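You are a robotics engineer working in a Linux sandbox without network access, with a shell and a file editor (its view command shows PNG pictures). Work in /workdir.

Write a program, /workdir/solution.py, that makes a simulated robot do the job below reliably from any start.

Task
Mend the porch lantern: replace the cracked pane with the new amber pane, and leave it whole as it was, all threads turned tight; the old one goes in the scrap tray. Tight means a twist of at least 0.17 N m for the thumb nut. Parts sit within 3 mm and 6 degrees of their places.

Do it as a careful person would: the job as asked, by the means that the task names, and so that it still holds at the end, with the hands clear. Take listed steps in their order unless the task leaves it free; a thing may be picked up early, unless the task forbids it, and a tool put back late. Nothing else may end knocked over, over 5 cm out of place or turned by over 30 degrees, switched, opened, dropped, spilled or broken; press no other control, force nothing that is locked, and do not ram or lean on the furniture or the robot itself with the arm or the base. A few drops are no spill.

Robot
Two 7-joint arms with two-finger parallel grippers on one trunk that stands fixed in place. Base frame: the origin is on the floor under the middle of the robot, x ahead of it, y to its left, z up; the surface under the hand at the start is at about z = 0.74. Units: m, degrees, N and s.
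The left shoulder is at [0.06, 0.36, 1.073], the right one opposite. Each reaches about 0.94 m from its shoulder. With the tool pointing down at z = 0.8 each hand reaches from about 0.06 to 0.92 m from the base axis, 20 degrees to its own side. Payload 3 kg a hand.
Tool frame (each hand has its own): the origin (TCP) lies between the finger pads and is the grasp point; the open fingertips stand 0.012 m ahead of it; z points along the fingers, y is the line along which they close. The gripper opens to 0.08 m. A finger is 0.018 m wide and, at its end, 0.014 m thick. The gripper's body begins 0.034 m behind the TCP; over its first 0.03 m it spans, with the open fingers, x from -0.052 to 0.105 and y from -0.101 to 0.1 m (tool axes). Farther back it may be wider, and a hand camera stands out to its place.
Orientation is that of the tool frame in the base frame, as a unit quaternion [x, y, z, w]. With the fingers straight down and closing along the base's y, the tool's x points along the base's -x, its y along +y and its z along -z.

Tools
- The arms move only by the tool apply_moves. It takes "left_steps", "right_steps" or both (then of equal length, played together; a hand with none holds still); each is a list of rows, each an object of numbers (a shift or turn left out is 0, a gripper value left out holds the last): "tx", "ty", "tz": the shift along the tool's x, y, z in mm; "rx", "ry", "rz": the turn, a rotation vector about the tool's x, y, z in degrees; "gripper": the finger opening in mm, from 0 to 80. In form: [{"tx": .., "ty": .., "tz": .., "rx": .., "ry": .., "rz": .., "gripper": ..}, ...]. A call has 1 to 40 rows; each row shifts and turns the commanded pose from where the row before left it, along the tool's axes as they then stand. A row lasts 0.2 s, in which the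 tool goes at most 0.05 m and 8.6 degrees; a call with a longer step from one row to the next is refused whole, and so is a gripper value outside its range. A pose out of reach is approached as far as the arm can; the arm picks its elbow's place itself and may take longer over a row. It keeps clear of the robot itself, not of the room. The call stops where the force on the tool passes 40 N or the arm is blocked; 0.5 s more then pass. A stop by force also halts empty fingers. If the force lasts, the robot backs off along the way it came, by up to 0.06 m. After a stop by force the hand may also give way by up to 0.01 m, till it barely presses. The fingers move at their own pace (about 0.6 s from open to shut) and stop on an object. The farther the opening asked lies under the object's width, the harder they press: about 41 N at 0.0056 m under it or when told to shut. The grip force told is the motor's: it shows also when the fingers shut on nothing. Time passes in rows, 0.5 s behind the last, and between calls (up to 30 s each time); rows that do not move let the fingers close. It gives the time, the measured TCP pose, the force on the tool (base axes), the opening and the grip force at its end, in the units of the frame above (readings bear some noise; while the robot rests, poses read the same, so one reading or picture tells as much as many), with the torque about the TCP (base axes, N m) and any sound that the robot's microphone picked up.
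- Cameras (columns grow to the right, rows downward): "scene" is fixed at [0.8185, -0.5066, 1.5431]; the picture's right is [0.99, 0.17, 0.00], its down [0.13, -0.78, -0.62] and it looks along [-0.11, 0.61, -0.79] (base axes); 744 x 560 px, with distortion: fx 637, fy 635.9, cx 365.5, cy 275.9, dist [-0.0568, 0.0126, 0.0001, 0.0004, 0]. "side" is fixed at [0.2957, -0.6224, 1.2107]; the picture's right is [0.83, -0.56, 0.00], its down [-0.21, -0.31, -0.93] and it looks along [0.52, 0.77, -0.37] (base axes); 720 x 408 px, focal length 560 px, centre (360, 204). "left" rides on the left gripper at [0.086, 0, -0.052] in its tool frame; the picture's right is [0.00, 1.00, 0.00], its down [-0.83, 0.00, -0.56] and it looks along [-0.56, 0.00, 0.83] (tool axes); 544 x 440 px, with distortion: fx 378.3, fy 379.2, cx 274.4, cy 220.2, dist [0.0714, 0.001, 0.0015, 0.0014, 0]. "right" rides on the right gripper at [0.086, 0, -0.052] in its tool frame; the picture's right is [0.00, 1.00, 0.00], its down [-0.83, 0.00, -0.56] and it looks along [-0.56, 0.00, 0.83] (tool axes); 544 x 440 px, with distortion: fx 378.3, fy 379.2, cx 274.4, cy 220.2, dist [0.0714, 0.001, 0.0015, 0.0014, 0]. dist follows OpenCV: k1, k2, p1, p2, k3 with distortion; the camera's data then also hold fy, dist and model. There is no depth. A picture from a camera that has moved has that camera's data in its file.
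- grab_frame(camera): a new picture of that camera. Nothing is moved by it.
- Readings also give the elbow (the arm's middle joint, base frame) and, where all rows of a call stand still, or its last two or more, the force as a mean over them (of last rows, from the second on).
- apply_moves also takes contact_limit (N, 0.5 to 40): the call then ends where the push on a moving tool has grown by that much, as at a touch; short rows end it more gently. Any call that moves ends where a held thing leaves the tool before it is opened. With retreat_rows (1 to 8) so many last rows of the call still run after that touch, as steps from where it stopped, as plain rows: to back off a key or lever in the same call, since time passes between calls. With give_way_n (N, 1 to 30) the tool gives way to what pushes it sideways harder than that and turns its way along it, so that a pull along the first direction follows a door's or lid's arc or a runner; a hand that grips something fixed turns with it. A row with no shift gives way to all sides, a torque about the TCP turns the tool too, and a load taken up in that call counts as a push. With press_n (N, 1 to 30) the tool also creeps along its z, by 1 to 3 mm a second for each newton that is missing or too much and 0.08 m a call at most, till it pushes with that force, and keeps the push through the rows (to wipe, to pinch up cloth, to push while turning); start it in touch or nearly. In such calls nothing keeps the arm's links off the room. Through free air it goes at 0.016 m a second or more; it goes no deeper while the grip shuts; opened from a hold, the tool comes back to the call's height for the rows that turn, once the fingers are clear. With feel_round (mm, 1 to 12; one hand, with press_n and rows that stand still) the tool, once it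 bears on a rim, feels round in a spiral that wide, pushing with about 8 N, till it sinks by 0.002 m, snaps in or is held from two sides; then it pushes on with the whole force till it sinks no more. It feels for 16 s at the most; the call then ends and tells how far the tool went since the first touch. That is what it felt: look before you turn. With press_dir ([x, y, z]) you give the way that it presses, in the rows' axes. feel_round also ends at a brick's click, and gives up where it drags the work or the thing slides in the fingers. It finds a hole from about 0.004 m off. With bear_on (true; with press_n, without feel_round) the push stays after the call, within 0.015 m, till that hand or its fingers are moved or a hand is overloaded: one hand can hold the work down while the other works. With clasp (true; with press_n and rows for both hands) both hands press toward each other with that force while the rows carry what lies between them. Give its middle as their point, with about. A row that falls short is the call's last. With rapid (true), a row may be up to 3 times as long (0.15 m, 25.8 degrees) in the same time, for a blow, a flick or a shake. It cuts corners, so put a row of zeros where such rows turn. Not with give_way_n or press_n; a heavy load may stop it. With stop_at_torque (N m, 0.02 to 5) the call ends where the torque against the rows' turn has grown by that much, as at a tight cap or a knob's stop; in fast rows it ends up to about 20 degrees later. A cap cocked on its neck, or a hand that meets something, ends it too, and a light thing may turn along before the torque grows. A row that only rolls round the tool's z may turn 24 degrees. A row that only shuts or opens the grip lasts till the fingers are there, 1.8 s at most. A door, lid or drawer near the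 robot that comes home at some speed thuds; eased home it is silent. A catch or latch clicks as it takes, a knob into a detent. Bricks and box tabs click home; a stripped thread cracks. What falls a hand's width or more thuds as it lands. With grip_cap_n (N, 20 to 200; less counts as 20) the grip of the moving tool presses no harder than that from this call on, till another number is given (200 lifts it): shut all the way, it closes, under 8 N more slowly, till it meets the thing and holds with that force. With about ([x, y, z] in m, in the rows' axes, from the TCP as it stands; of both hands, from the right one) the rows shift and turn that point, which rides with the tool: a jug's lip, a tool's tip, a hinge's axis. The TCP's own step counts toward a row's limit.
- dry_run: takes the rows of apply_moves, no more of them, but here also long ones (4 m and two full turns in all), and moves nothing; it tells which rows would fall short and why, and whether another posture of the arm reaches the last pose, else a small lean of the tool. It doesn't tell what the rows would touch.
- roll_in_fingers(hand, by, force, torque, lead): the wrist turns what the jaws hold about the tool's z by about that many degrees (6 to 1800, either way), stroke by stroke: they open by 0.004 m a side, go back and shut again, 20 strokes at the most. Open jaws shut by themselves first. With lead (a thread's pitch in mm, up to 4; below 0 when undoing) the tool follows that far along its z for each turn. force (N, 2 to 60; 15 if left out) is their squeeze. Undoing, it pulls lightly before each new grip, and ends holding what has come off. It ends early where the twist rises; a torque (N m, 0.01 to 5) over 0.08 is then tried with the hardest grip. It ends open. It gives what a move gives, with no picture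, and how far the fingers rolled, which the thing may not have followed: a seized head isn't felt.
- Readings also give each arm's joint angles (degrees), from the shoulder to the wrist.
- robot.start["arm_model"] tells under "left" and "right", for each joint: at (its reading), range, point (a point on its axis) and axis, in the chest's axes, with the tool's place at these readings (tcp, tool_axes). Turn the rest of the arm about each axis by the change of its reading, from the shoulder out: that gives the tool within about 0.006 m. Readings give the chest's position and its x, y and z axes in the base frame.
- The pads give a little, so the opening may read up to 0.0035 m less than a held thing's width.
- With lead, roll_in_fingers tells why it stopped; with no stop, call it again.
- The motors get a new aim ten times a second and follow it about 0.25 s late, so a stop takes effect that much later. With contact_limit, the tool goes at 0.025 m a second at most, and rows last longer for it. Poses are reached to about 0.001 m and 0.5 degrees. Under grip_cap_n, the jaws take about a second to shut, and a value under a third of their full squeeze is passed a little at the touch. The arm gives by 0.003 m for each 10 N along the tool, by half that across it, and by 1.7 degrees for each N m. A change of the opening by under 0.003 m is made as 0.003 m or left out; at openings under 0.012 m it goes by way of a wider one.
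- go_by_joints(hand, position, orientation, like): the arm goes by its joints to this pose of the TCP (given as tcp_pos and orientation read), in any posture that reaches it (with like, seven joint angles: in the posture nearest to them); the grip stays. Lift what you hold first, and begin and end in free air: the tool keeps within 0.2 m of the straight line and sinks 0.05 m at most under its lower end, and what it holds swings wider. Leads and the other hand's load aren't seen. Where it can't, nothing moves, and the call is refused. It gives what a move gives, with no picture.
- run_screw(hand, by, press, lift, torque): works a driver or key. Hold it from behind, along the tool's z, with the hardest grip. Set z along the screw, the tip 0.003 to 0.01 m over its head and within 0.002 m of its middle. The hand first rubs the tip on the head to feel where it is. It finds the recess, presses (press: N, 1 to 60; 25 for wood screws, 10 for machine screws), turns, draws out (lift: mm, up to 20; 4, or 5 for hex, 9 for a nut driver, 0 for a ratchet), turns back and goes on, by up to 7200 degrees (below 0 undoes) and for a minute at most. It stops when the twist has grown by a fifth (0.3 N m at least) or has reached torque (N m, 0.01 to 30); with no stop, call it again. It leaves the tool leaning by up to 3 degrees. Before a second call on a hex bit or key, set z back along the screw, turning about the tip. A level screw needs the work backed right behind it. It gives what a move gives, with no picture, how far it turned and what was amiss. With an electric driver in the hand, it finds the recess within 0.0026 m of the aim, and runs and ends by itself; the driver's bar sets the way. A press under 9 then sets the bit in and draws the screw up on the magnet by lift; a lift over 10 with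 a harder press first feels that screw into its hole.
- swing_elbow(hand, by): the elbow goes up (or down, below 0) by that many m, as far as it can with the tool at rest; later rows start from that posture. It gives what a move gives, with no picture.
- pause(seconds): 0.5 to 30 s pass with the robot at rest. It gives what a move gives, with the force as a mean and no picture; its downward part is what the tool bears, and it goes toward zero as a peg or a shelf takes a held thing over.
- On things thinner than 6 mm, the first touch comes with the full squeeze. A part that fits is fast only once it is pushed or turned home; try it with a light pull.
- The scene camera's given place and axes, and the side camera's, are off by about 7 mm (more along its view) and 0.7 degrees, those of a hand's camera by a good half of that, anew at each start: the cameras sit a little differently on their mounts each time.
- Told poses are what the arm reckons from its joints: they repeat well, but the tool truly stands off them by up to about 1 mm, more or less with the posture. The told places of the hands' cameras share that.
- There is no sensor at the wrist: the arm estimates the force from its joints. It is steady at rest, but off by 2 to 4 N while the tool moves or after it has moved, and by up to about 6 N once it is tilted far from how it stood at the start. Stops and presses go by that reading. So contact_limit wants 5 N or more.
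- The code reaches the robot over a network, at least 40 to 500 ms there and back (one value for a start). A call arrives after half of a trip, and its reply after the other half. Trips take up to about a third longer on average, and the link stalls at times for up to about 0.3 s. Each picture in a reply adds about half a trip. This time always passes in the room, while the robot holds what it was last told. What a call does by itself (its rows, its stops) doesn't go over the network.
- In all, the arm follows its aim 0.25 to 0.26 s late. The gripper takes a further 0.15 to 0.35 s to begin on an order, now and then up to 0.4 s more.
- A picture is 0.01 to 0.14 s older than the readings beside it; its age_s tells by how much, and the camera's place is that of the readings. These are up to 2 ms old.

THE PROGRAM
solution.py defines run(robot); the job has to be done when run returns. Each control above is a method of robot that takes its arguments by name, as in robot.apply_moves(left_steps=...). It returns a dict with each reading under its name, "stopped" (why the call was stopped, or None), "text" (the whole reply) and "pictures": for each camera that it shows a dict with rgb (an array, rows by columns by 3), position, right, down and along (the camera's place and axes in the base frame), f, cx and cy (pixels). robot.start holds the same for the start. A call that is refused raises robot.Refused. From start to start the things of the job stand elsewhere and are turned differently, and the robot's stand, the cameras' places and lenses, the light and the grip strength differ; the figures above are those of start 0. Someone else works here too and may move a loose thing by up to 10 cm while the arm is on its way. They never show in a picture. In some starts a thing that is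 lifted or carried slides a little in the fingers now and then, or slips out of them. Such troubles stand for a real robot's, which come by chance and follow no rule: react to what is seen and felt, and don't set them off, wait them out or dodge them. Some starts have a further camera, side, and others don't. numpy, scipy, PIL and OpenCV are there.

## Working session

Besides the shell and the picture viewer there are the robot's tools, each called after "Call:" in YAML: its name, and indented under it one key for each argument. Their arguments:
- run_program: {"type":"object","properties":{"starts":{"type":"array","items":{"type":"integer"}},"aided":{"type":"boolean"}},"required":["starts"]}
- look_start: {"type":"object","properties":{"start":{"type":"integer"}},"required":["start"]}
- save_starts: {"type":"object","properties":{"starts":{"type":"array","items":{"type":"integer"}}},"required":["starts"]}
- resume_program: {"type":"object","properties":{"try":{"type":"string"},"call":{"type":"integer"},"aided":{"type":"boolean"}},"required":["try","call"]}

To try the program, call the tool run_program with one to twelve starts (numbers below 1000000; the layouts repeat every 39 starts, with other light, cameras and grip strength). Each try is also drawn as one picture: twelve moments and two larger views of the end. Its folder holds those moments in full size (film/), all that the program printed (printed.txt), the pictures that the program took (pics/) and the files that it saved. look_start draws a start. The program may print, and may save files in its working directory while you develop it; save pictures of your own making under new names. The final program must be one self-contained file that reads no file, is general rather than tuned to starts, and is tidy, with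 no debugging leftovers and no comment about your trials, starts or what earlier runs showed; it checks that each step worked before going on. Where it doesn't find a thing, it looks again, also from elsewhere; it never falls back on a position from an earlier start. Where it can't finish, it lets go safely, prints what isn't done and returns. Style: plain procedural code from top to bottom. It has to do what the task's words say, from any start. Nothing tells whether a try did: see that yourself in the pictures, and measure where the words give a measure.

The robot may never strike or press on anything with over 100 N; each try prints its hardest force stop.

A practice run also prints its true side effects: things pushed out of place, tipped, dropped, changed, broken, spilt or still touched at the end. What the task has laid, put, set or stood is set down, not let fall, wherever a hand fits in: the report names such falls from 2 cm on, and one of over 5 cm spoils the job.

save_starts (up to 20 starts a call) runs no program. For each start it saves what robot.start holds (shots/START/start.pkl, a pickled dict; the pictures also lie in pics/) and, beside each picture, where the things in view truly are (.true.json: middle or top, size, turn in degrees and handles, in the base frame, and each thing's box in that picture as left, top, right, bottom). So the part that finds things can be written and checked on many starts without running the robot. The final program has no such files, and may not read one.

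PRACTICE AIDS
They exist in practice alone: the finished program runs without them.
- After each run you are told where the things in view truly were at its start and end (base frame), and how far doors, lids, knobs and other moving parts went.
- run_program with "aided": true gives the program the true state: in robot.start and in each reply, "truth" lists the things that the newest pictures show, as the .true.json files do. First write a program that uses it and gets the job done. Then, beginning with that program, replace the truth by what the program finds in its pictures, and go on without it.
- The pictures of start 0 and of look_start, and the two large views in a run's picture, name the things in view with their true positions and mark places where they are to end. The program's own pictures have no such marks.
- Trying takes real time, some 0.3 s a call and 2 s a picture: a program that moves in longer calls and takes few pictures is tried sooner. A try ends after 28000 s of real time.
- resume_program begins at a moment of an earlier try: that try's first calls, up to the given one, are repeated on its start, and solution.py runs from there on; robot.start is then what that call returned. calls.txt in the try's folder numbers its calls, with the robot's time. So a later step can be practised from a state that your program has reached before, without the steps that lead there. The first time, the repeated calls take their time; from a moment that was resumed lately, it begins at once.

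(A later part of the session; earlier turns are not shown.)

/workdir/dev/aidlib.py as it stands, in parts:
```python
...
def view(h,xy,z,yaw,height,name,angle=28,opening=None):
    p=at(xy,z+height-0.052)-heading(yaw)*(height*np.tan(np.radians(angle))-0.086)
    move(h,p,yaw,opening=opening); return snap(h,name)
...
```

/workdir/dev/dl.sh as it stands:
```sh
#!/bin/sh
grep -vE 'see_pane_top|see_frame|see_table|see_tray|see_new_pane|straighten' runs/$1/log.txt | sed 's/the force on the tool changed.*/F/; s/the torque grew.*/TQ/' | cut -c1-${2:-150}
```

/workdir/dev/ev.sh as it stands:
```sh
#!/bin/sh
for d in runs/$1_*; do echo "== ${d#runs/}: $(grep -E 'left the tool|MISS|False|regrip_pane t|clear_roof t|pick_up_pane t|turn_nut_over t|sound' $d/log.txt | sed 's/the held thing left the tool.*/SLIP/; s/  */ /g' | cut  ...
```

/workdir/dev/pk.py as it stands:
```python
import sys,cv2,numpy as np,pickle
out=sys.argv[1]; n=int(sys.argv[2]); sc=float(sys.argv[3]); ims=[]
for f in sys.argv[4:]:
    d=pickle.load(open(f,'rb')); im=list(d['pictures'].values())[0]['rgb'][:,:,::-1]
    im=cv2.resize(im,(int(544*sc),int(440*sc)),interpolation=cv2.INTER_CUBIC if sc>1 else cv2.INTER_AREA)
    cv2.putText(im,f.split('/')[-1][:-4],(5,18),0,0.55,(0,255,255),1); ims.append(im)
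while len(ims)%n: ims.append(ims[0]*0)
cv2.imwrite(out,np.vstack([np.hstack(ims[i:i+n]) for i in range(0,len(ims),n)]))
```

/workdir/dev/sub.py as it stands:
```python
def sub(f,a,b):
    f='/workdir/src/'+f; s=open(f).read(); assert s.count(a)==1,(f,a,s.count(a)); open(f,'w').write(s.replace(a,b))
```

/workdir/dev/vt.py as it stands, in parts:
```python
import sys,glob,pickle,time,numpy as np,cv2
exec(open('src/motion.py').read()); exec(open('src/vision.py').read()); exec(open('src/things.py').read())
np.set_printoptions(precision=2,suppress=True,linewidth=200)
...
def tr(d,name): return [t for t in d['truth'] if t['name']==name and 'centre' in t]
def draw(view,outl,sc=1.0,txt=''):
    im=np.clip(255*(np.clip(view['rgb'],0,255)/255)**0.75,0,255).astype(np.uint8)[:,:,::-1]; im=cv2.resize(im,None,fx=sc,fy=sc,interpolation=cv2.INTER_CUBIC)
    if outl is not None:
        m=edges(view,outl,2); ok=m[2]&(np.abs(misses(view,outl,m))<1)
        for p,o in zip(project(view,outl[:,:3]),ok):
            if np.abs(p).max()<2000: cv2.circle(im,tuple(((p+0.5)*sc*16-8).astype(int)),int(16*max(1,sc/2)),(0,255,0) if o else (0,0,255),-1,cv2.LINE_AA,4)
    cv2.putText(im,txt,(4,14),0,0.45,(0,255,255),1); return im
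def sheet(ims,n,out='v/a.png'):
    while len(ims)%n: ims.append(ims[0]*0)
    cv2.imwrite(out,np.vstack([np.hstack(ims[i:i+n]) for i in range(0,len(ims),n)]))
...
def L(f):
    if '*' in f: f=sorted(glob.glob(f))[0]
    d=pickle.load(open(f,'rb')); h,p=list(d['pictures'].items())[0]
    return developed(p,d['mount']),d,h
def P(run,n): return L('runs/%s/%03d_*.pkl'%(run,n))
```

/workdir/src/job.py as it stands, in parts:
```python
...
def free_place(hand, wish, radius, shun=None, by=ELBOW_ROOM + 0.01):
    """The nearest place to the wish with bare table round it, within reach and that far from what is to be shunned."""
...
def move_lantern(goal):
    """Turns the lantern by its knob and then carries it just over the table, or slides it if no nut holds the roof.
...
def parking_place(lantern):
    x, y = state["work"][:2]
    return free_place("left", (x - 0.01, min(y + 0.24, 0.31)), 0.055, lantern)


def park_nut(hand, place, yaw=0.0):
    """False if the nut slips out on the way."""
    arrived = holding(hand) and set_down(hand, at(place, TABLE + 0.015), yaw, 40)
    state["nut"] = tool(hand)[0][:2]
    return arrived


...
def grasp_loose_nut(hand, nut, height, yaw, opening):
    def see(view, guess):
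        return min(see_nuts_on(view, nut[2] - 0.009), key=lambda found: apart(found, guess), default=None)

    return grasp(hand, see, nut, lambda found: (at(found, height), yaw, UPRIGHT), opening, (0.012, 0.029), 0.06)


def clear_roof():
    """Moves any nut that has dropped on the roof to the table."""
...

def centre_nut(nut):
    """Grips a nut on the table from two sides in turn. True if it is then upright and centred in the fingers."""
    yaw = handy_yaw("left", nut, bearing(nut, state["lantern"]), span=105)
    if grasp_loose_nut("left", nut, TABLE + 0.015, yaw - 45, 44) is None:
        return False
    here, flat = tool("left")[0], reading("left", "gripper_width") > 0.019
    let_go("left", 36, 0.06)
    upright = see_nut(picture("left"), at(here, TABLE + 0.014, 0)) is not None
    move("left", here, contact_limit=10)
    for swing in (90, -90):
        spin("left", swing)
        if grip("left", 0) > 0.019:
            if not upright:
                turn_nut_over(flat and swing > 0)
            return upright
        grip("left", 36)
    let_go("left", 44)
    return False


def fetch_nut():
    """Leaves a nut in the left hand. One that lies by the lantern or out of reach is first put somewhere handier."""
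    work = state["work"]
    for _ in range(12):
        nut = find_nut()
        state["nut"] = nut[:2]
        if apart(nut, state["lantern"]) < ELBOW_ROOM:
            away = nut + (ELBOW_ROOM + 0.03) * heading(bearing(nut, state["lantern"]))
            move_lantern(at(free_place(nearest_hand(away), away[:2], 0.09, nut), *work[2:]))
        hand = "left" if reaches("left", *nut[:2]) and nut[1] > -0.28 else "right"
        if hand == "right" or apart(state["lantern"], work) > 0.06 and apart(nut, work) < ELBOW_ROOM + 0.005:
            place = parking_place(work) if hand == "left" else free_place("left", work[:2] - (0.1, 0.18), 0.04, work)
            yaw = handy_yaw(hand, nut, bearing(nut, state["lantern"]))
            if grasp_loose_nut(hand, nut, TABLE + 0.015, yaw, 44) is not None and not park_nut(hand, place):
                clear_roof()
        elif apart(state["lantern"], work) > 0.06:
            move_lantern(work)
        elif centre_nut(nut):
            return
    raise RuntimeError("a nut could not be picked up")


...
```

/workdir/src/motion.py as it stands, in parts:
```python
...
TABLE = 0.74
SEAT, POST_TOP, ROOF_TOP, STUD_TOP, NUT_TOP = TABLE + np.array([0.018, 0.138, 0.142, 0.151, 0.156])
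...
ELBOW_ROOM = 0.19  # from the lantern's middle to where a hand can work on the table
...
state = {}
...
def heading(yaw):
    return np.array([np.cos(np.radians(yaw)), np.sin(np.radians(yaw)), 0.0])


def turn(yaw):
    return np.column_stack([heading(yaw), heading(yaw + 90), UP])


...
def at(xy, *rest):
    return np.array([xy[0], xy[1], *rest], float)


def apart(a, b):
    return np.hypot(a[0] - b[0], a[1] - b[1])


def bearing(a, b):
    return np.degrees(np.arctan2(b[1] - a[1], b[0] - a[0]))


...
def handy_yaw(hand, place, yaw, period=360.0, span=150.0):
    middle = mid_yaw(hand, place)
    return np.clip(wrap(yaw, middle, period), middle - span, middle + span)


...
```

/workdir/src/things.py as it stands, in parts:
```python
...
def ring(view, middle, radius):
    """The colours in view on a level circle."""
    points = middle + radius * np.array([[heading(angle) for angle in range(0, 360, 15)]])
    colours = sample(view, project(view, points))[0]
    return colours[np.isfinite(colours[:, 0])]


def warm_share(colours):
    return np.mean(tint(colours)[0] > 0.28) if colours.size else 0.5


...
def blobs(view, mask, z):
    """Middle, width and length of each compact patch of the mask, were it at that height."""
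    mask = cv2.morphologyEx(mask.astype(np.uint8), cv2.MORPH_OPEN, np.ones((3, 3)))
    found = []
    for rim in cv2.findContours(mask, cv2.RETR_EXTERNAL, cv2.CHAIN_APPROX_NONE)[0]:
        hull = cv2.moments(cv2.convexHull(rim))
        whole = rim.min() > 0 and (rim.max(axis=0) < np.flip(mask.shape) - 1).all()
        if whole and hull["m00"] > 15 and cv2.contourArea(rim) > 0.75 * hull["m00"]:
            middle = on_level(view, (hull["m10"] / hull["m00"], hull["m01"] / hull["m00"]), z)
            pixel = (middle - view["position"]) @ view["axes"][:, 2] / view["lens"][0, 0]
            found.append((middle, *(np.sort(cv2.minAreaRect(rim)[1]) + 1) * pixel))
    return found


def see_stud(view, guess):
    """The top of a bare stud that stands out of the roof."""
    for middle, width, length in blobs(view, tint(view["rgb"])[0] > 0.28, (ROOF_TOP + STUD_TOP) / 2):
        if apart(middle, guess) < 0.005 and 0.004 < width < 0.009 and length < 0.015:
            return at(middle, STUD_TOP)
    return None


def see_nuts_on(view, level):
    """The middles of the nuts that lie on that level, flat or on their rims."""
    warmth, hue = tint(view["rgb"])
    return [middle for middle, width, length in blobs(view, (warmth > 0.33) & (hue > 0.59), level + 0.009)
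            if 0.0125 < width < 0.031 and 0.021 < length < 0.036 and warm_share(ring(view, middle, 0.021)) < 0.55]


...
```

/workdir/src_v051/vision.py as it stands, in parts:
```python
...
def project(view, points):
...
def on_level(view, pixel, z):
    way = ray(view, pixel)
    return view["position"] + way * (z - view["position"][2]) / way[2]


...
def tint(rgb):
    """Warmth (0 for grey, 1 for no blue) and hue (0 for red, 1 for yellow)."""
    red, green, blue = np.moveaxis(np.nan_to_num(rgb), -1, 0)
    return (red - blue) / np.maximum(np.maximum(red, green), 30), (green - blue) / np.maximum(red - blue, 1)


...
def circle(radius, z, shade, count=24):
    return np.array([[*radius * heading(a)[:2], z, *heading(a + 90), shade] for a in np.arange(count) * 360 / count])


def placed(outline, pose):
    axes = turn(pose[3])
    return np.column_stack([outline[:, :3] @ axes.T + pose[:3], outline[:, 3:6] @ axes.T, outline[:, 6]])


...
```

Call:
run_program:
  starts: [59,60,61,62,63,64,65,66,67,68,69,70]
  aided: true

```text
start 59: the program ran to its end; ended at 1399 s after 745 calls; force stops 0; side effects: none; picture: runs/058_start59/film.png
truly, at the start (base frame, m): amber pane middle [0.594, 0.19, 0.807], turned 7.0 degrees; amber pane middle [0.678, -0.051, 0.817], turned 0.0 degrees; amber pane middle [0.724, -0.005, 0.817], turned 90.0 degrees; amber pane middle [0.678, 0.041, 0.817], turned -180.0 degrees; lantern roof middle [0.678, -0.005, 0.905], turned -90.0 degrees; thumb nut middle [0.632, 0.041, 0.889], turned -90.0 degrees; thumb nut middle [0.724, -0.051, 0.889], turned -90.0 degrees; cracked pane middle [0.632, -0.005, 0.817], turned -90.0 degrees; scrap tray top [0.708, -0.24, 0.744], turned -90.0 degrees; scrap tray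 middle [0.708, -0.24, 0.752], turned -90.0 degrees; pane stand middle [0.594, 0.193, 0.755], turned 7.0 degrees; aluminum fence middle [0.698, 0.367, 0.766], turned 0.0 degrees; pine blank middle [0.698, 0.283, 0.749], turned 0.0 degrees; lantern frame middle [0.678, -0.005, 0.815], turned -90.0 degrees; stop peg middle [0.658, 0.418, 0.767], turned -90.0 degrees; peg holder middle [0.698, 0.39, 0.75], turned -90.0 degrees
truly, at the end (base frame, m): amber pane middle [0.632, -0.004, 0.817], turned 91.0 degrees; amber pane middle [0.725, -0.003, 0.817], turned 91.0 degrees; amber pane middle [0.678, 0.043, 0.817], turned -179.0 degrees; lantern roof middle [0.679, -0.004, 0.905], turned -89.0 degrees; thumb nut middle [0.632, 0.042, 0.889], turned 87.0 degrees; thumb nut middle [0.725, -0.049, 0.889], turned 68.0 degrees; cracked pane middle [0.725, -0.242, 0.745], turned 90.0 degrees; scrap tray top [0.708, -0.24, 0.744], turned -90.0 degrees
The lantern is mended.
clock 1399.1 pics 120 cpu 133

start 60: the program ran to its end; ended at 1353 s after 707 calls; force stops 0; side effects: none; picture: runs/058_start60/film.png
truly, at the start (base frame, m): amber pane middle [0.781, 0.274, 0.807], turned 23.0 degrees; amber pane middle [0.728, 0.049, 0.817], turned 0.0 degrees; amber pane middle [0.774, 0.095, 0.817], turned 90.0 degrees; amber pane middle [0.728, 0.141, 0.817], turned -180.0 degrees; lantern roof middle [0.728, 0.095, 0.905], turned -90.0 degrees; thumb nut middle [0.682, 0.141, 0.889], turned -90.0 degrees; thumb nut middle [0.774, 0.049, 0.889], turned -90.0 degrees; cracked pane middle [0.682, 0.095, 0.817], turned -90.0 degrees; scrap tray top [0.758, -0.14, 0.744], turned -90.0 degrees; scrap tray middle [0.758, -0.14, 0.752],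 turned -90.0 degrees; lantern frame middle [0.728, 0.095, 0.815], turned -90.0 degrees; pane stand middle [0.779, 0.277, 0.755], turned 23.0 degrees; pine blank middle [0.748, 0.383, 0.749], turned 0.0 degrees
truly, at the end (base frame, m): amber pane middle [0.682, 0.096, 0.817], turned 90.0 degrees; amber pane middle [0.774, 0.095, 0.817], turned 90.0 degrees; amber pane middle [0.729, 0.142, 0.817], turned 180.0 degrees; lantern roof middle [0.729, 0.095, 0.905], turned -90.0 degrees; thumb nut middle [0.683, 0.141, 0.889], turned 78.0 degrees; thumb nut middle [0.774, 0.049, 0.889], turned 38.0 degrees; cracked pane middle [0.775, -0.139, 0.745], turned 90.0 degrees; scrap tray top [0.758, -0.14, 0.744], turned -90.0 degrees; star knob middle [0.62, 0.595, 0.752], turned 90.0 degrees
The lantern is mended.
clock 1353.3 pics 115 cpu 125

start 61: the program ran to its end; ended at 1348 s after 719 calls; force stops 0; side effects: none; picture: runs/058_start61/film.png
truly, at the start (base frame, m): amber pane middle [0.663, 0.271, 0.807], turned -32.0 degrees; amber pane middle [0.678, 0.049, 0.817], turned 0.0 degrees; amber pane middle [0.724, 0.095, 0.817], turned 90.0 degrees; amber pane middle [0.678, 0.141, 0.817], turned -180.0 degrees; lantern roof middle [0.678, 0.095, 0.905], turned -90.0 degrees; thumb nut middle [0.632, 0.141, 0.889], turned -90.0 degrees; thumb nut middle [0.724, 0.049, 0.889], turned -90.0 degrees; cracked pane middle [0.632, 0.095, 0.817], turned -90.0 degrees; scrap tray top [0.708, -0.14, 0.744], turned -90.0 degrees; pane stand middle [0.665, 0.273, 0.755], turned -32.0 degrees; scrap tray middle [0.708, -0.14, 0.752], turned -90.0 degrees; pine blank middle [0.698, 0.383, 0.749], turned 0.0 degrees; lantern frame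 middle [0.678, 0.095, 0.815], turned -90.0 degrees; aluminum fence middle [0.698, 0.467, 0.766], turned 0.0 degrees; stop peg middle [0.658, 0.518, 0.767], turned -90.0 degrees; peg holder middle [0.698, 0.49, 0.75], turned -90.0 degrees
truly, at the end (base frame, m): amber pane middle [0.632, 0.095, 0.817], turned 90.0 degrees; amber pane middle [0.725, 0.095, 0.817], turned 90.0 degrees; amber pane middle [0.678, 0.142, 0.817], turned 180.0 degrees; lantern roof middle [0.679, 0.095, 0.905], turned -90.0 degrees; thumb nut middle [0.633, 0.141, 0.889], turned 113.0 degrees; thumb nut middle [0.725, 0.049, 0.889], turned 64.0 degrees; cracked pane middle [0.725, -0.143, 0.745], turned 90.0 degrees; scrap tray top [0.708, -0.14, 0.744], turned -90.0 degrees
The lantern is mended.
clock 1347.8 pics 115 cpu 126

start 62: the program ran to its end; ended at 1363 s after 740 calls; force stops 0; side effects: none; picture: runs/058_start62/film.png
truly, at the start (base frame, m): amber pane middle [0.725, 0.192, 0.807], turned -15.0 degrees; amber pane middle [0.678, -0.051, 0.817], turned 0.0 degrees; amber pane middle [0.678, 0.041, 0.817], turned -180.0 degrees; lantern roof middle [0.678, -0.005, 0.905], turned -90.0 degrees; thumb nut middle [0.632, 0.041, 0.889], turned -90.0 degrees; thumb nut middle [0.724, -0.051, 0.889], turned -90.0 degrees; cracked pane middle [0.632, -0.005, 0.817], turned -90.0 degrees; scrap tray top [0.708, -0.24, 0.744], turned -90.0 degrees; aluminum fence middle [0.698, 0.367, 0.766], turned 0.0 degrees; stop peg middle [0.658, 0.418, 0.767], turned -90.0 degrees; pine blank middle [0.698, 0.283, 0.749], turned 0.0 degrees; peg holder middle [0.698, 0.39, 0.75], turned -90.0 degrees; stop peg middle [0.738, 0.418, 0.767], turned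 -90.0 degrees; pane stand middle [0.726, 0.195, 0.755], turned -15.0 degrees; star knob middle [0.57, 0.495, 0.752], turned 90.0 degrees; scrap tray middle [0.708, -0.24, 0.752], turned -90.0 degrees
truly, at the end (base frame, m): amber pane middle [0.634, -0.004, 0.817], turned 90.0 degrees; amber pane middle [0.68, 0.042, 0.817], turned -180.0 degrees; lantern roof middle [0.68, -0.005, 0.905], turned -90.0 degrees; thumb nut middle [0.634, 0.041, 0.889], turned 52.0 degrees; thumb nut middle [0.726, -0.051, 0.889], turned 45.0 degrees; cracked pane middle [0.726, -0.24, 0.745], turned 90.0 degrees; scrap tray top [0.709, -0.24, 0.744], turned -90.0 degrees; star knob middle [0.57, 0.495, 0.752], turned 90.0 degrees
The lantern is mended.
clock 1363.0 pics 118 cpu 125

start 63: the program ran to its end; ended at 1347 s after 733 calls; force stops 0; side effects: none; picture: runs/058_start63/film.png
truly, at the start (base frame, m): amber pane middle [0.793, 0.115, 0.807], turned 23.0 degrees; amber pane middle [0.678, -0.101, 0.817], turned 0.0 degrees; amber pane middle [0.678, -0.009, 0.817], turned -180.0 degrees; lantern roof middle [0.678, -0.055, 0.905], turned -90.0 degrees; thumb nut middle [0.632, -0.009, 0.889], turned -90.0 degrees; thumb nut middle [0.724, -0.101, 0.889], turned -90.0 degrees; cracked pane middle [0.632, -0.055, 0.817], turned -90.0 degrees; scrap tray top [0.708, -0.29, 0.744], turned -90.0 degrees; scrap tray middle [0.708, -0.29, 0.752], turned -90.0 degrees; aluminum fence middle [0.698, 0.317, 0.766], turned 0.0 degrees; stop peg middle [0.658, 0.368, 0.767], turned -90.0 degrees; lantern frame middle [0.678, -0.055, 0.815], turned -90.0 degrees; pine blank middle [0.698, 0.233, 0.749], turned 0.0 degrees; peg holder middle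 [0.698, 0.34, 0.75], turned -90.0 degrees; star knob middle [0.57, 0.445, 0.752], turned 90.0 degrees; stop peg middle [0.738, 0.368, 0.767], turned -90.0 degrees
truly, at the end (base frame, m): amber pane middle [0.632, -0.056, 0.817], turned 90.0 degrees; amber pane middle [0.679, -0.102, 0.817], turned 0.0 degrees; lantern roof middle [0.678, -0.055, 0.905], turned -90.0 degrees; thumb nut middle [0.632, -0.01, 0.889], turned 88.0 degrees; thumb nut middle [0.724, -0.101, 0.889], turned 36.0 degrees; cracked pane middle [0.725, -0.291, 0.745], turned 90.0 degrees; scrap tray top [0.708, -0.29, 0.744], turned -90.0 degrees; star knob middle [0.57, 0.445, 0.752], turned 90.0 degrees
The lantern is mended.
clock 1347.3 pics 116 cpu 128

start 64: the program ran to its end; ended at 1371 s after 712 calls; force stops 0; side effects: none; picture: runs/058_start64/film.png
truly, at the start (base frame, m): amber pane middle [0.587, 0.176, 0.807], turned 33.0 degrees; amber pane middle [0.678, -0.001, 0.817], turned 0.0 degrees; amber pane middle [0.678, 0.091, 0.817], turned -180.0 degrees; lantern roof middle [0.678, 0.045, 0.905], turned -90.0 degrees; thumb nut middle [0.632, 0.091, 0.889], turned -90.0 degrees; thumb nut middle [0.724, -0.001, 0.889], turned -90.0 degrees; cracked pane middle [0.632, 0.045, 0.817], turned -90.0 degrees; scrap tray top [0.708, -0.19, 0.744], turned -90.0 degrees; scrap tray middle [0.708, -0.19, 0.752], turned -90.0 degrees; pane stand middle [0.585, 0.178, 0.755], turned 33.0 degrees; aluminum fence middle [0.698, 0.417, 0.766], turned 0.0 degrees; pine blank middle [0.698, 0.333, 0.749], turned 0.0 degrees; lantern leaflet middle [0.926, -0.104, 0.873], turned -95.0 degrees; stop peg middle [0.658, 0.468, 0.767], turned -90.0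 degrees; lantern frame middle [0.678, 0.045, 0.815], turned -90.0 degrees; peg holder middle [0.698, 0.44, 0.75], turned -90.0 degrees
truly, at the end (base frame, m): amber pane middle [0.633, 0.046, 0.817], turned 90.0 degrees; amber pane middle [0.679, 0.0, 0.817], turned 0.0 degrees; lantern roof middle [0.678, 0.046, 0.905], turned -90.0 degrees; thumb nut middle [0.632, 0.092, 0.889], turned 100.0 degrees; thumb nut middle [0.724, 0.0, 0.889], turned 44.0 degrees; cracked pane middle [0.725, -0.193, 0.745], turned 90.0 degrees; scrap tray top [0.708, -0.19, 0.744], turned -90.0 degrees; star knob middle [0.57, 0.545, 0.752], turned 90.0 degrees; stop peg middle [0.658, 0.468, 0.767], turned -90.0 degrees
The lantern is mended.
clock 1371.0 pics 115 cpu 129

start 65: the program ran to its end; ended at 1318 s after 697 calls; force stops 0; side effects: none; picture: runs/058_start65/film.png
truly, at the start (base frame, m): amber pane middle [0.711, 0.171, 0.807], turned 23.0 degrees; amber pane middle [0.678, -0.051, 0.817], turned 0.0 degrees; amber pane middle [0.678, 0.041, 0.817], turned -180.0 degrees; lantern roof middle [0.678, -0.005, 0.905], turned -90.0 degrees; thumb nut middle [0.632, 0.041, 0.889], turned -90.0 degrees; thumb nut middle [0.724, -0.051, 0.889], turned -90.0 degrees; cracked pane middle [0.632, -0.005, 0.817], turned -90.0 degrees; scrap tray top [0.708, -0.24, 0.744], turned -90.0 degrees; scrap tray middle [0.708, -0.24, 0.752], turned -90.0 degrees; pane stand middle [0.71, 0.174, 0.755], turned 23.0 degrees; pine blank middle [0.698, 0.283, 0.749], turned 0.0 degrees; lantern frame middle [0.678, -0.005, 0.815], turned -90.0 degrees; aluminum fence middle [0.698, 0.367, 0.766], turned 0.0 degrees; stop peg middle [0.658,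 0.418, 0.767], turned -90.0 degrees; peg holder middle [0.698, 0.39, 0.75], turned -90.0 degrees
truly, at the end (base frame, m): amber pane middle [0.631, -0.004, 0.817], turned 90.0 degrees; amber pane middle [0.677, -0.051, 0.817], turned 1.0 degrees; lantern roof middle [0.678, -0.004, 0.905], turned -90.0 degrees; thumb nut middle [0.631, 0.042, 0.889], turned 108.0 degrees; thumb nut middle [0.724, -0.05, 0.889], turned 74.0 degrees; cracked pane middle [0.725, -0.24, 0.745], turned 90.0 degrees; scrap tray top [0.708, -0.24, 0.744], turned -90.0 degrees; star knob middle [0.57, 0.495, 0.752], turned 90.0 degrees
The lantern is mended.
clock 1317.9 pics 109 cpu 121

start 66: the program ran to its end; ended at 1419 s after 765 calls; force stops 0; side effects: none; picture: runs/058_start66/film.png
truly, at the start (base frame, m): amber pane middle [0.71, 0.124, 0.807], turned -14.0 degrees; amber pane middle [0.728, -0.101, 0.817], turned 0.0 degrees; amber pane middle [0.728, -0.009, 0.817], turned -180.0 degrees; lantern roof middle [0.728, -0.055, 0.905], turned -90.0 degrees; thumb nut middle [0.682, -0.009, 0.889], turned -90.0 degrees; thumb nut middle [0.774, -0.101, 0.889], turned -90.0 degrees; cracked pane middle [0.682, -0.055, 0.817], turned -90.0 degrees; scrap tray top [0.758, -0.29, 0.744], turned -90.0 degrees; pane stand middle [0.711, 0.127, 0.755], turned -14.0 degrees; pine blank middle [0.748, 0.233, 0.749], turned 0.0 degrees; lantern frame middle [0.728, -0.055, 0.815], turned -90.0 degrees; aluminum fence middle [0.748, 0.317, 0.766], turned 0.0 degrees; stop peg middle [0.708, 0.368, 0.767], turned -90.0 degrees; peg holder middle [0.748, 0.34, 0.75], turned -90.0 degrees; stop peg middle [0.788, 0.368, 0.767], turned -90.0 degrees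; scrap tray middle [0.758, -0.29, 0.752], turned -90.0 degrees
truly, at the end (base frame, m): amber pane middle [0.681, -0.054, 0.817], turned 90.0 degrees; lantern roof middle [0.727, -0.053, 0.905], turned -90.0 degrees; thumb nut middle [0.681, -0.007, 0.889], turned 71.0 degrees; thumb nut middle [0.773, -0.099, 0.889], turned 47.0 degrees; cracked pane middle [0.775, -0.291, 0.745], turned 90.0 degrees; scrap tray top [0.758, -0.29, 0.744], turned -90.0 degrees; star knob middle [0.62, 0.445, 0.752], turned 90.0 degrees
The lantern is mended.
clock 1419.1 pics 122 cpu 125

start 67: the program ran to its end; ended at 1296 s after 695 calls; force stops 0; side effects: none; picture: runs/058_start67/film.png
truly, at the start (base frame, m): amber pane middle [0.606, 0.276, 0.807], turned -26.0 degrees; amber pane middle [0.678, 0.049, 0.817], turned 0.0 degrees; amber pane middle [0.678, 0.141, 0.817], turned -180.0 degrees; lantern roof middle [0.678, 0.095, 0.905], turned -90.0 degrees; thumb nut middle [0.632, 0.141, 0.889], turned -90.0 degrees; thumb nut middle [0.724, 0.049, 0.889], turned -90.0 degrees; cracked pane middle [0.632, 0.095, 0.817], turned -90.0 degrees; scrap tray top [0.708, -0.14, 0.744], turned -90.0 degrees; scrap tray middle [0.708, -0.14, 0.752], turned -90.0 degrees; pane stand middle [0.607, 0.279, 0.755], turned -26.0 degrees; lantern frame middle [0.678, 0.095, 0.815], turned -90.0 degrees
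truly, at the end (base frame, m): amber pane middle [0.632, 0.095, 0.817], turned 90.0 degrees; amber pane middle [0.679, 0.049, 0.817], turned 0.0 degrees; lantern roof middle [0.679, 0.095, 0.905], turned -90.0 degrees; thumb nut middle [0.632, 0.141, 0.889], turned 88.0 degrees; thumb nut middle [0.725, 0.049, 0.889], turned 59.0 degrees; cracked pane middle [0.725, -0.141, 0.745], turned 90.0 degrees
The lantern is mended.
clock 1295.7 pics 114 cpu 125

start 68: the program ran to its end; ended at 1268 s after 686 calls; force stops 0; side effects: none; picture: runs/058_start68/film.png
truly, at the start (base frame, m): amber pane middle [0.689, 0.237, 0.807], turned 6.0 degrees; amber pane middle [0.728, 0.049, 0.817], turned 0.0 degrees; amber pane middle [0.728, 0.141, 0.817], turned -180.0 degrees; lantern roof middle [0.728, 0.095, 0.905], turned -90.0 degrees; thumb nut middle [0.682, 0.141, 0.889], turned -90.0 degrees; thumb nut middle [0.774, 0.049, 0.889], turned -90.0 degrees; cracked pane middle [0.682, 0.095, 0.817], turned -90.0 degrees; scrap tray top [0.758, -0.14, 0.744], turned -90.0 degrees; pane stand middle [0.689, 0.24, 0.755], turned 6.0 degrees; lantern frame middle [0.728, 0.095, 0.815], turned -90.0 degrees; pine blank middle [0.748, 0.383, 0.749], turned 0.0 degrees; aluminum fence middle [0.748, 0.467, 0.766], turned 0.0 degrees; stop peg middle [0.708, 0.518, 0.767], turned -90.0 degrees
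truly, at the end (base frame, m): amber pane middle [0.681, 0.095, 0.817], turned 90.0 degrees; amber pane middle [0.727, 0.049, 0.817], turned 0.0 degrees; lantern roof middle [0.727, 0.096, 0.905], turned -90.0 degrees; thumb nut middle [0.681, 0.141, 0.889], turned 102.0 degrees; thumb nut middle [0.774, 0.05, 0.889], turned 24.0 degrees; cracked pane middle [0.775, -0.139, 0.745], turned 90.0 degrees; scrap tray top [0.758, -0.14, 0.744], turned -90.0 degrees; star knob middle [0.62, 0.595, 0.752], turned 90.0 degrees
The lantern is mended.
clock 1267.9 pics 113 cpu 127

start 69: the program ran to its end; ended at 1331 s after 707 calls; force stops 0; side effects: none; picture: runs/058_start69/film.png
truly, at the start (base frame, m): amber pane middle [0.785, 0.245, 0.807], turned 36.0 degrees; amber pane middle [0.728, 0.049, 0.817], turned 0.0 degrees; amber pane middle [0.728, 0.141, 0.817], turned -180.0 degrees; lantern roof middle [0.728, 0.095, 0.905], turned -90.0 degrees; thumb nut middle [0.682, 0.141, 0.889], turned -90.0 degrees; thumb nut middle [0.774, 0.049, 0.889], turned -90.0 degrees; cracked pane middle [0.682, 0.095, 0.817], turned -90.0 degrees; scrap tray top [0.758, -0.14, 0.744], turned -90.0 degrees; pine blank middle [0.748, 0.383, 0.749], turned 0.0 degrees; aluminum fence middle [0.748, 0.467, 0.766], turned 0.0 degrees; stop peg middle [0.708, 0.518, 0.767], turned -90.0 degrees; pane stand middle [0.783, 0.247, 0.755], turned 36.0 degrees; peg holder middle [0.748, 0.49, 0.75], turned -90.0 degrees; star knob middle [0.62, 0.595, 0.752], turned 90.0 degrees; scrap tray middle [0.758, -0.14, 0.752], turned -90.0 degrees; lantern frame middle [0.728, 0.095, 0.815], turned -90.0 degrees
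truly, at the end (base frame, m): amber pane middle [0.683, 0.097, 0.817], turned 90.0 degrees; amber pane middle [0.73, 0.144, 0.817], turned 180.0 degrees; lantern roof middle [0.729, 0.097, 0.905], turned -90.0 degrees; thumb nut middle [0.683, 0.144, 0.889], turned 72.0 degrees; thumb nut middle [0.775, 0.051, 0.889], turned 57.0 degrees; cracked pane middle [0.775, -0.14, 0.745], turned 90.0 degrees; scrap tray top [0.758, -0.14, 0.744], turned -90.0 degrees; star knob middle [0.62, 0.595, 0.752], turned 90.0 degrees
The lantern is mended.
clock 1331.3 pics 115 cpu 127

start 70: the program ran to its end; ended at 905 s after 442 calls; force stops 0; side effects: lantern frame was pushed out of place; picture: runs/058_start70/film.png
truly, at the start (base frame, m): amber pane middle [0.628, 0.17, 0.807], turned -24.0 degrees; amber pane middle [0.728, -0.001, 0.817], turned 0.0 degrees; amber pane middle [0.728, 0.091, 0.817], turned -180.0 degrees; lantern roof middle [0.728, 0.045, 0.905], turned -90.0 degrees; thumb nut middle [0.682, 0.091, 0.889], turned -90.0 degrees; thumb nut middle [0.774, -0.001, 0.889], turned -90.0 degrees; cracked pane middle [0.682, 0.045, 0.817], turned -90.0 degrees; scrap tray top [0.758, -0.19, 0.744], turned -90.0 degrees; pane stand middle [0.629, 0.173, 0.755], turned -24.0 degrees; scrap tray middle [0.758, -0.19, 0.752], turned -90.0 degrees; lantern frame middle [0.728, 0.045, 0.815], turned -90.0 degrees; pine blank middle [0.748, 0.333, 0.749], turned 0.0 degrees
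truly, at the end (base frame, m): amber pane middle [0.538, 0.027, 0.817], turned -88.0 degrees; amber pane middle [0.492, 0.072, 0.817], turned -178.0 degrees; lantern roof middle [0.493, 0.026, 0.905], turned 92.0 degrees; thumb nut middle [0.485, 0.27, 0.747], turned 168.0 degrees; thumb nut middle [0.468, 0.282, 0.75], turned -138.0 degrees; cracked pane middle [0.775, -0.191, 0.745], turned 90.0 degrees; scrap tray top [0.758, -0.19, 0.744], turned -90.0 degrees
Stopped, as a nut is not to be seen. Not done: put nuts on, put lantern back
clock 904.9 pics 88 cpu 102
```

```bash
cd /workdir && sh dev/ev.sh 058 | grep -v ': $'; sh dev/dl.sh 058_start70 140 | grep -E 'free_place|set_down|! t|take_|put_|see_nuts_on' | tail -32; python dev/pk.py v/a.png 2 1 $(ls runs/058_start70/*free_place.pkl | sed -n 3p) $(ls runs/058_start70/*find_nut.pkl | head -1)
```

```text
== 058_start62:  ! t376 l [0.4350 0.2146 0.9250] y0 w0.0 SLIP; set_down #40 False; > clear_roof t379;
== 058_start66:  ! t575 r [0.4136 -0.2351 0.9100] y67 w0.0102 SLIP; set_down #50 False; ! t1096 l [0.4822 0.1896 0.9592] y-47 w0.0 SLIP; start_nut #96 False; > clear_roof t1096;
== 058_start70:  ! t511 l [0.4452 0.0703 0.9296] y62 w0.0 SLIP; > clear_roof t511;
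 free_place #9 [0.4925 0.0247]
> take_nuts_off t213
 free_place #33 [0.4825 0.2647]
  ! t362 l [0.4827 0.2647 0.7557] y-0 w0.0231 F
 set_down #37 True
 free_place #39 [0.4265 0.2167]
   ! t511 l [0.4452 0.0703 0.9296] y62 w0.0 the held thing left the tool; the commanded pose is 
  see_nuts_on #44 ()
  see_nuts_on #45 ()
> take_roof_off t524
 free_place #47 [0.4125 -0.1603]
   ! t577 r [0.4131 -0.1606 0.7782] y66 w0.0327 F
  set_down #49 True
  ! t642 r [0.7995 -0.1904 0.8415] y89 w0.0026 F
 > take_new_pane t674
 take_new_pane #64 [0.0002 -0.0000 0.0953]
> put_roof_on t763
 ! t800 r [0.4924 0.0258 0.9158] y67 w0.0327 F
> put_nuts_on t814
   see_nuts_on #78 ()
   see_nuts_on #79 ()
   see_nuts_on #80 ()
   see_nuts_on #81 ()
   see_nuts_on #82 ()
   see_nuts_on #83 ()
   see_nuts_on #84 ()
   see_nuts_on #85 ()
   see_nuts_on #86 ()
   see_nuts_on #87 ()
   see_nuts_on #88 ()
```

View /workdir/v/a.png

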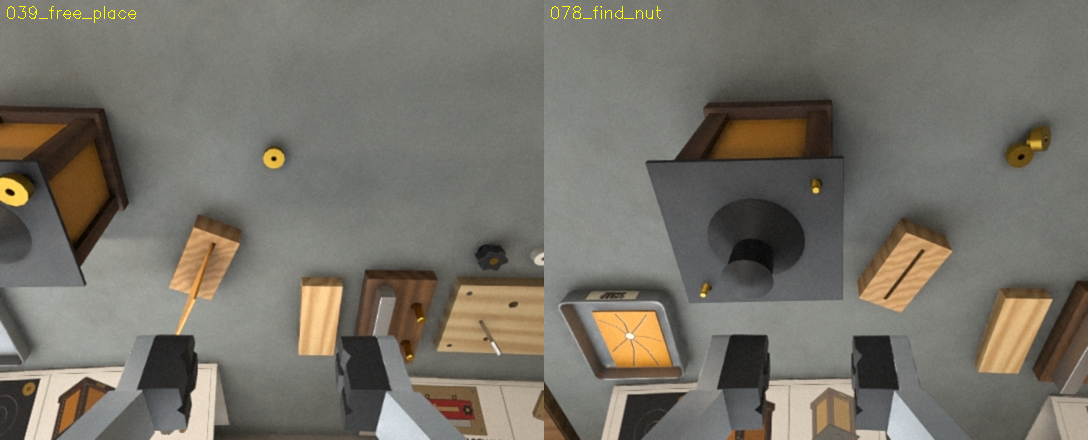

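```bash
cd /workdir && python - <<'E'
exec(open('dev/sub.py').read())
sub('things.py','''    """Middle, width and length of each compact patch of the mask, were it at that height."""''',
'''    """Middle, width, length and lengthwise direction of each compact patch of the mask, were it at that height."""''')
sub('things.py','''            middle = on_level(view, (hull["m10"] / hull["m00"], hull["m01"] / hull["m00"]), z)
            pixel = (middle - view["position"]) @ view["axes"][:, 2] / view["lens"][0, 0]
            found.append((middle, *(np.sort(cv2.minAreaRect(rim)[1]) + 1) * pixel))
''','''            centre = np.array([hull["m10"], hull["m01"]]) / hull["m00"]
            slant = np.degrees(np.arctan2(2 * hull["mu11"], hull["mu20"] - hull["mu02"])) / 2
            middle, further = on_level(view, centre, z), on_level(view, centre + heading(slant)[:2], z)
            pixel = (middle - view["position"]) @ view["axes"][:, 2] / view["lens"][0, 0]
            found.append((middle, *(np.sort(cv2.minAreaRect(rim)[1]) + 1) * pixel, heading(bearing(middle, further))))
''')
sub('things.py','for middle, width, length in blobs(view, tint(view["rgb"])[0] > 0.28','for middle, width, length, _ in blobs(view, tint(view["rgb"])[0] > 0.28')
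sub('things.py','''    """The middles of the nuts that lie on that level, flat or on their rims."""
    warmth, hue = tint(view["rgb"])
    return [middle for middle, width, length in blobs(view, (warmth > 0.33) & (hue > 0.59), level + 0.009)
            if 0.0125 < width < 0.031 and 0.021 < length < 0.036 and warm_share(ring(view, middle, 0.021)) < 0.55]
''','''    """The middles of the nuts that lie on that level, flat or on their rims, singly or touching each other."""
    warmth, hue = tint(view["rgb"])
    nuts = []
    for middle, width, length, along in blobs(view, (warmth > 0.33) & (hue > 0.59), level + 0.009):
        if 0.0125 < width < 0.031 and 0.021 < length < 0.036:
            nuts.append(middle)
        elif 0.02 < width < 0.033 and 0.036 < length < 0.058:
            nuts += [middle + end * (length / 2 - 0.012) * along for end in (-1, 1)]
    return [nut for nut in nuts if warm_share(ring(view, nut, 0.021)) < 0.55]
''')
sub('job.py','''def centre_nut(nut):
    """Grips a nut on the table from two sides in turn. True if it is then upright and centred in the fingers."""
    yaw = handy_yaw("left", nut, bearing(nut, state["lantern"]), span=105)
    if grasp_loose_nut("left", nut, TABLE + 0.015, yaw - 45, 44) is None:
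        return False
''','''def centre_nut():
    """Grips the nut on the table anew from another side. True if it is then upright and centred in the fingers."""
''')
sub('job.py','''    """Leaves a nut in the left hand. One that lies by the lantern or out of reach is first put somewhere handier."""
    work = state["work"]
    for _ in range(12):
''','''    """Leaves a nut in the left hand. One that lies awkwardly or out of reach is first put somewhere handier."""
    work, missed = state["work"], 0
    for _ in range(16):
''')
sub('job.py','''        if hand == "right" or apart(state["lantern"], work) > 0.06 and apart(nut, work) < ELBOW_ROOM + 0.005:
            place = parking_place(work) if hand == "left" else free_place("left", work[:2] - (0.1, 0.18), 0.04, work)
            yaw = handy_yaw(hand, nut, bearing(nut, state["lantern"]))
            if grasp_loose_nut(hand, nut, TABLE + 0.015, yaw, 44) is not None and not park_nut(hand, place):
                clear_roof()
        elif apart(state["lantern"], work) > 0.06:
            move_lantern(work)
        elif centre_nut(nut):
            return
''','''        displaced, facing = apart(state["lantern"], work) > 0.06, bearing(nut, state["lantern"])
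        if hand == "right" or missed or displaced and apart(nut, work) < ELBOW_ROOM + 0.005:
            place = parking_place(work) if hand == "left" else free_place("left", work[:2] - (0.1, 0.18), 0.04, work)
            yaw = handy_yaw(hand, nut, facing + (0, 45, 0, 90, -22, 22, -67, 67)[missed % 8])
            missed = missed + 1 if grasp_loose_nut(hand, nut, TABLE + 0.015, yaw, 44) is None else 0
            if not missed and not park_nut(hand, place):
                clear_roof()
        elif displaced:
            move_lantern(work)
        elif grasp_loose_nut(hand, nut, TABLE + 0.015, handy_yaw(hand, nut, facing, span=105) - 45, 44) is None:
            missed = 1
        elif centre_nut():
            return
''')
E
cat > dev/nut_fp.py <<'E'
exec(open('dev/vt.py').read())
import collections
c=collections.Counter()
for f in sorted(glob.glob('runs/0[3-9]*/*_find_nut.pkl')+glob.glob('runs/0[3-9]*/*_grasp_loose_nut.pkl')+glob.glob('runs/0[3-9]*/*_nuts_on_roof.pkl')+glob.glob('runs/05*/*_free_place.pkl')):
    v,d,h=L(f)
    if not d.get('truth') or 'state' not in d or 'home' not in d['state']: continue
    lev=ROOF_TOP if 'nuts_on_roof' in f else TABLE; st=d['state']
    T=tr(d,'thumb nut')
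    for n in see_nuts_on(v,lev):
        px=project(v,n); e=min([np.linalg.norm(project(v,np.array(t['centre']))-px) for t in T],default=999)
        if e<12: c['ok']+=1; continue
        if lev==TABLE and not (n[0]<st['home'][0]+0.12 and 0.06<apart(n,st['lantern'])<0.55): c['out']+=1; continue
        if lev!=TABLE and apart(n,st['lantern'])>0.09: c['out']+=1; continue
        c['fp']+=1; print(f[5:-4],np.round(n,3).tolist(),'rel home',np.round(n[:2]-st['home'][:2],2),round(e))
print(c)
E
python dev/nut_fp.py | tail -40
```

```text
040_start23/076_find_nut [0.48, -0.067, 0.749] rel home [-0.2  -0.06] 236
040_start25/082_find_nut [0.478, -0.028, 0.749] rel home [-0.2  -0.07] 251
040_start27/075_find_nut [0.532, -0.103, 0.749] rel home [-0.2  -0.05] 255
040_start28/076_find_nut [0.482, 0.022, 0.749] rel home [-0.2  -0.07] 249
050_start32/078_find_nut [0.482, 0.047, 0.749] rel home [-0.2 -0.1] 280
050_start32/080_find_nut [0.524, 0.041, 0.749] rel home [-0.15 -0.1 ] 255
050_start32/082_find_nut [0.522, 0.042, 0.749] rel home [-0.16 -0.1 ] 255
050_start32/084_find_nut [0.523, 0.041, 0.749] rel home [-0.15 -0.1 ] 255
050_start32/086_find_nut [0.523, 0.041, 0.749] rel home [-0.15 -0.1 ] 256
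050_start32/088_find_nut [0.523, 0.041, 0.749] rel home [-0.15 -0.1 ] 255
050_start32/090_find_nut [0.522, 0.041, 0.749] rel home [-0.16 -0.1 ] 255
050_start32/092_find_nut [0.523, 0.041, 0.749] rel home [-0.15 -0.1 ] 255
050_start32/094_find_nut [0.524, 0.041, 0.749] rel home [-0.15 -0.1 ] 256
050_start32/096_find_nut [0.524, 0.04, 0.749] rel home [-0.15 -0.1 ] 256
050_start32/098_find_nut [0.523, 0.041, 0.749] rel home [-0.15 -0.1 ] 256
050_start34/046_free_place [0.512, 0.182, 0.749] rel home [-0.17  0.14] 113
050_start34/076_find_nut [0.483, -0.029, 0.749] rel home [-0.2  -0.07] 250
050_start35/081_find_nut [0.484, -0.03, 0.749] rel home [-0.19 -0.07] 254
050_start38/082_find_nut [0.532, -0.08, 0.749] rel home [-0.2  -0.07] 256
051_start32/001_find_nut [0.482, 0.047, 0.749] rel home [-0.2 -0.1] 280
052_start39/081_find_nut [0.529, -0.026, 0.749] rel home [-0.2  -0.07] 250
052_start40/116_find_nut [0.489, -0.033, 0.749] rel home [-0.19 -0.08] 257
052_start40/124_find_nut [0.49, -0.033, 0.749] rel home [-0.19 -0.08] 283
052_start40/125_free_place [0.526, 0.186, 0.749] rel home [-0.15  0.14] 117
052_start40/131_free_place [0.528, 0.188, 0.749] rel home [-0.15  0.14] 118
052_start41/096_find_nut [0.587, -0.102, 0.749] rel home [-0.19 -0.05] 260
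052_start47/076_find_nut [0.483, -0.078, 0.749] rel home [-0.2  -0.07] 260
056_start49/076_find_nut [0.59, 0.021, 0.749] rel home [-0.19 -0.07] 249
056_start55/077_find_nut [0.479, -0.027, 0.749] rel home [-0.2  -0.07] 248
056_start57/106_free_place [0.667, -0.172, 0.749] rel home [-0.01 -0.27] 305
058_start59/077_find_nut [0.483, -0.081, 0.749] rel home [-0.19 -0.08] 251
058_start62/081_find_nut [0.488, -0.083, 0.749] rel home [-0.19 -0.08] 255
058_start63/079_find_nut [0.488, -0.106, 0.749] rel home [-0.19 -0.05] 248
058_start64/077_find_nut [0.486, -0.03, 0.749] rel home [-0.19 -0.07] 254
058_start64/110_free_place [0.672, -0.222, 0.749] rel home [-0.01 -0.27] 397
058_start65/076_find_nut [0.491, -0.076, 0.749] rel home [-0.19 -0.07] 248
058_start66/077_find_nut [0.535, -0.102, 0.749] rel home [-0.19 -0.05] 254
058_start68/076_find_nut [0.535, 0.027, 0.749] rel home [-0.19 -0.07] 243
058_start69/076_find_nut [0.536, 0.023, 0.749] rel home [-0.19 -0.07] 251
Counter({'ok': 451, 'fp': 39, 'out': 1})
```

```bash
cd /workdir && python - <<'E'
exec(open('dev/vt.py').read())
ims=[]
for run,n in (('050_start34',46),('052_start40',125),('056_start57',106),('058_start70',78)):
    v,d,h=P(run,n); N=see_nuts_on(v,TABLE)
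    ims.append(draw(v,np.vstack([placed(circle(0.012,0,0),at(x,x[2],0)) for x in N]),1.0,run))
sheet(ims,2)
E
sed -i 's/^        c\[.fp.\]+=1/        state["lantern"]=st["lantern"]\n        if lev==TABLE and np.abs((on_level(v,px,ROOF_TOP)-st["lantern"][:3])@turn(st["lantern"][3]))[:2].max()<0.066: c["roof"]+=1; continue\n&/' dev/nut_fp.py; python dev/nut_fp.py
```

```text
056_start57/106_free_place [0.667, -0.172, 0.749] rel home [-0.01 -0.27] 305
058_start64/110_free_place [0.672, -0.222, 0.749] rel home [-0.01 -0.27] 397
Counter({'ok': 451, 'roof': 37, 'fp': 2, 'out': 1})
```

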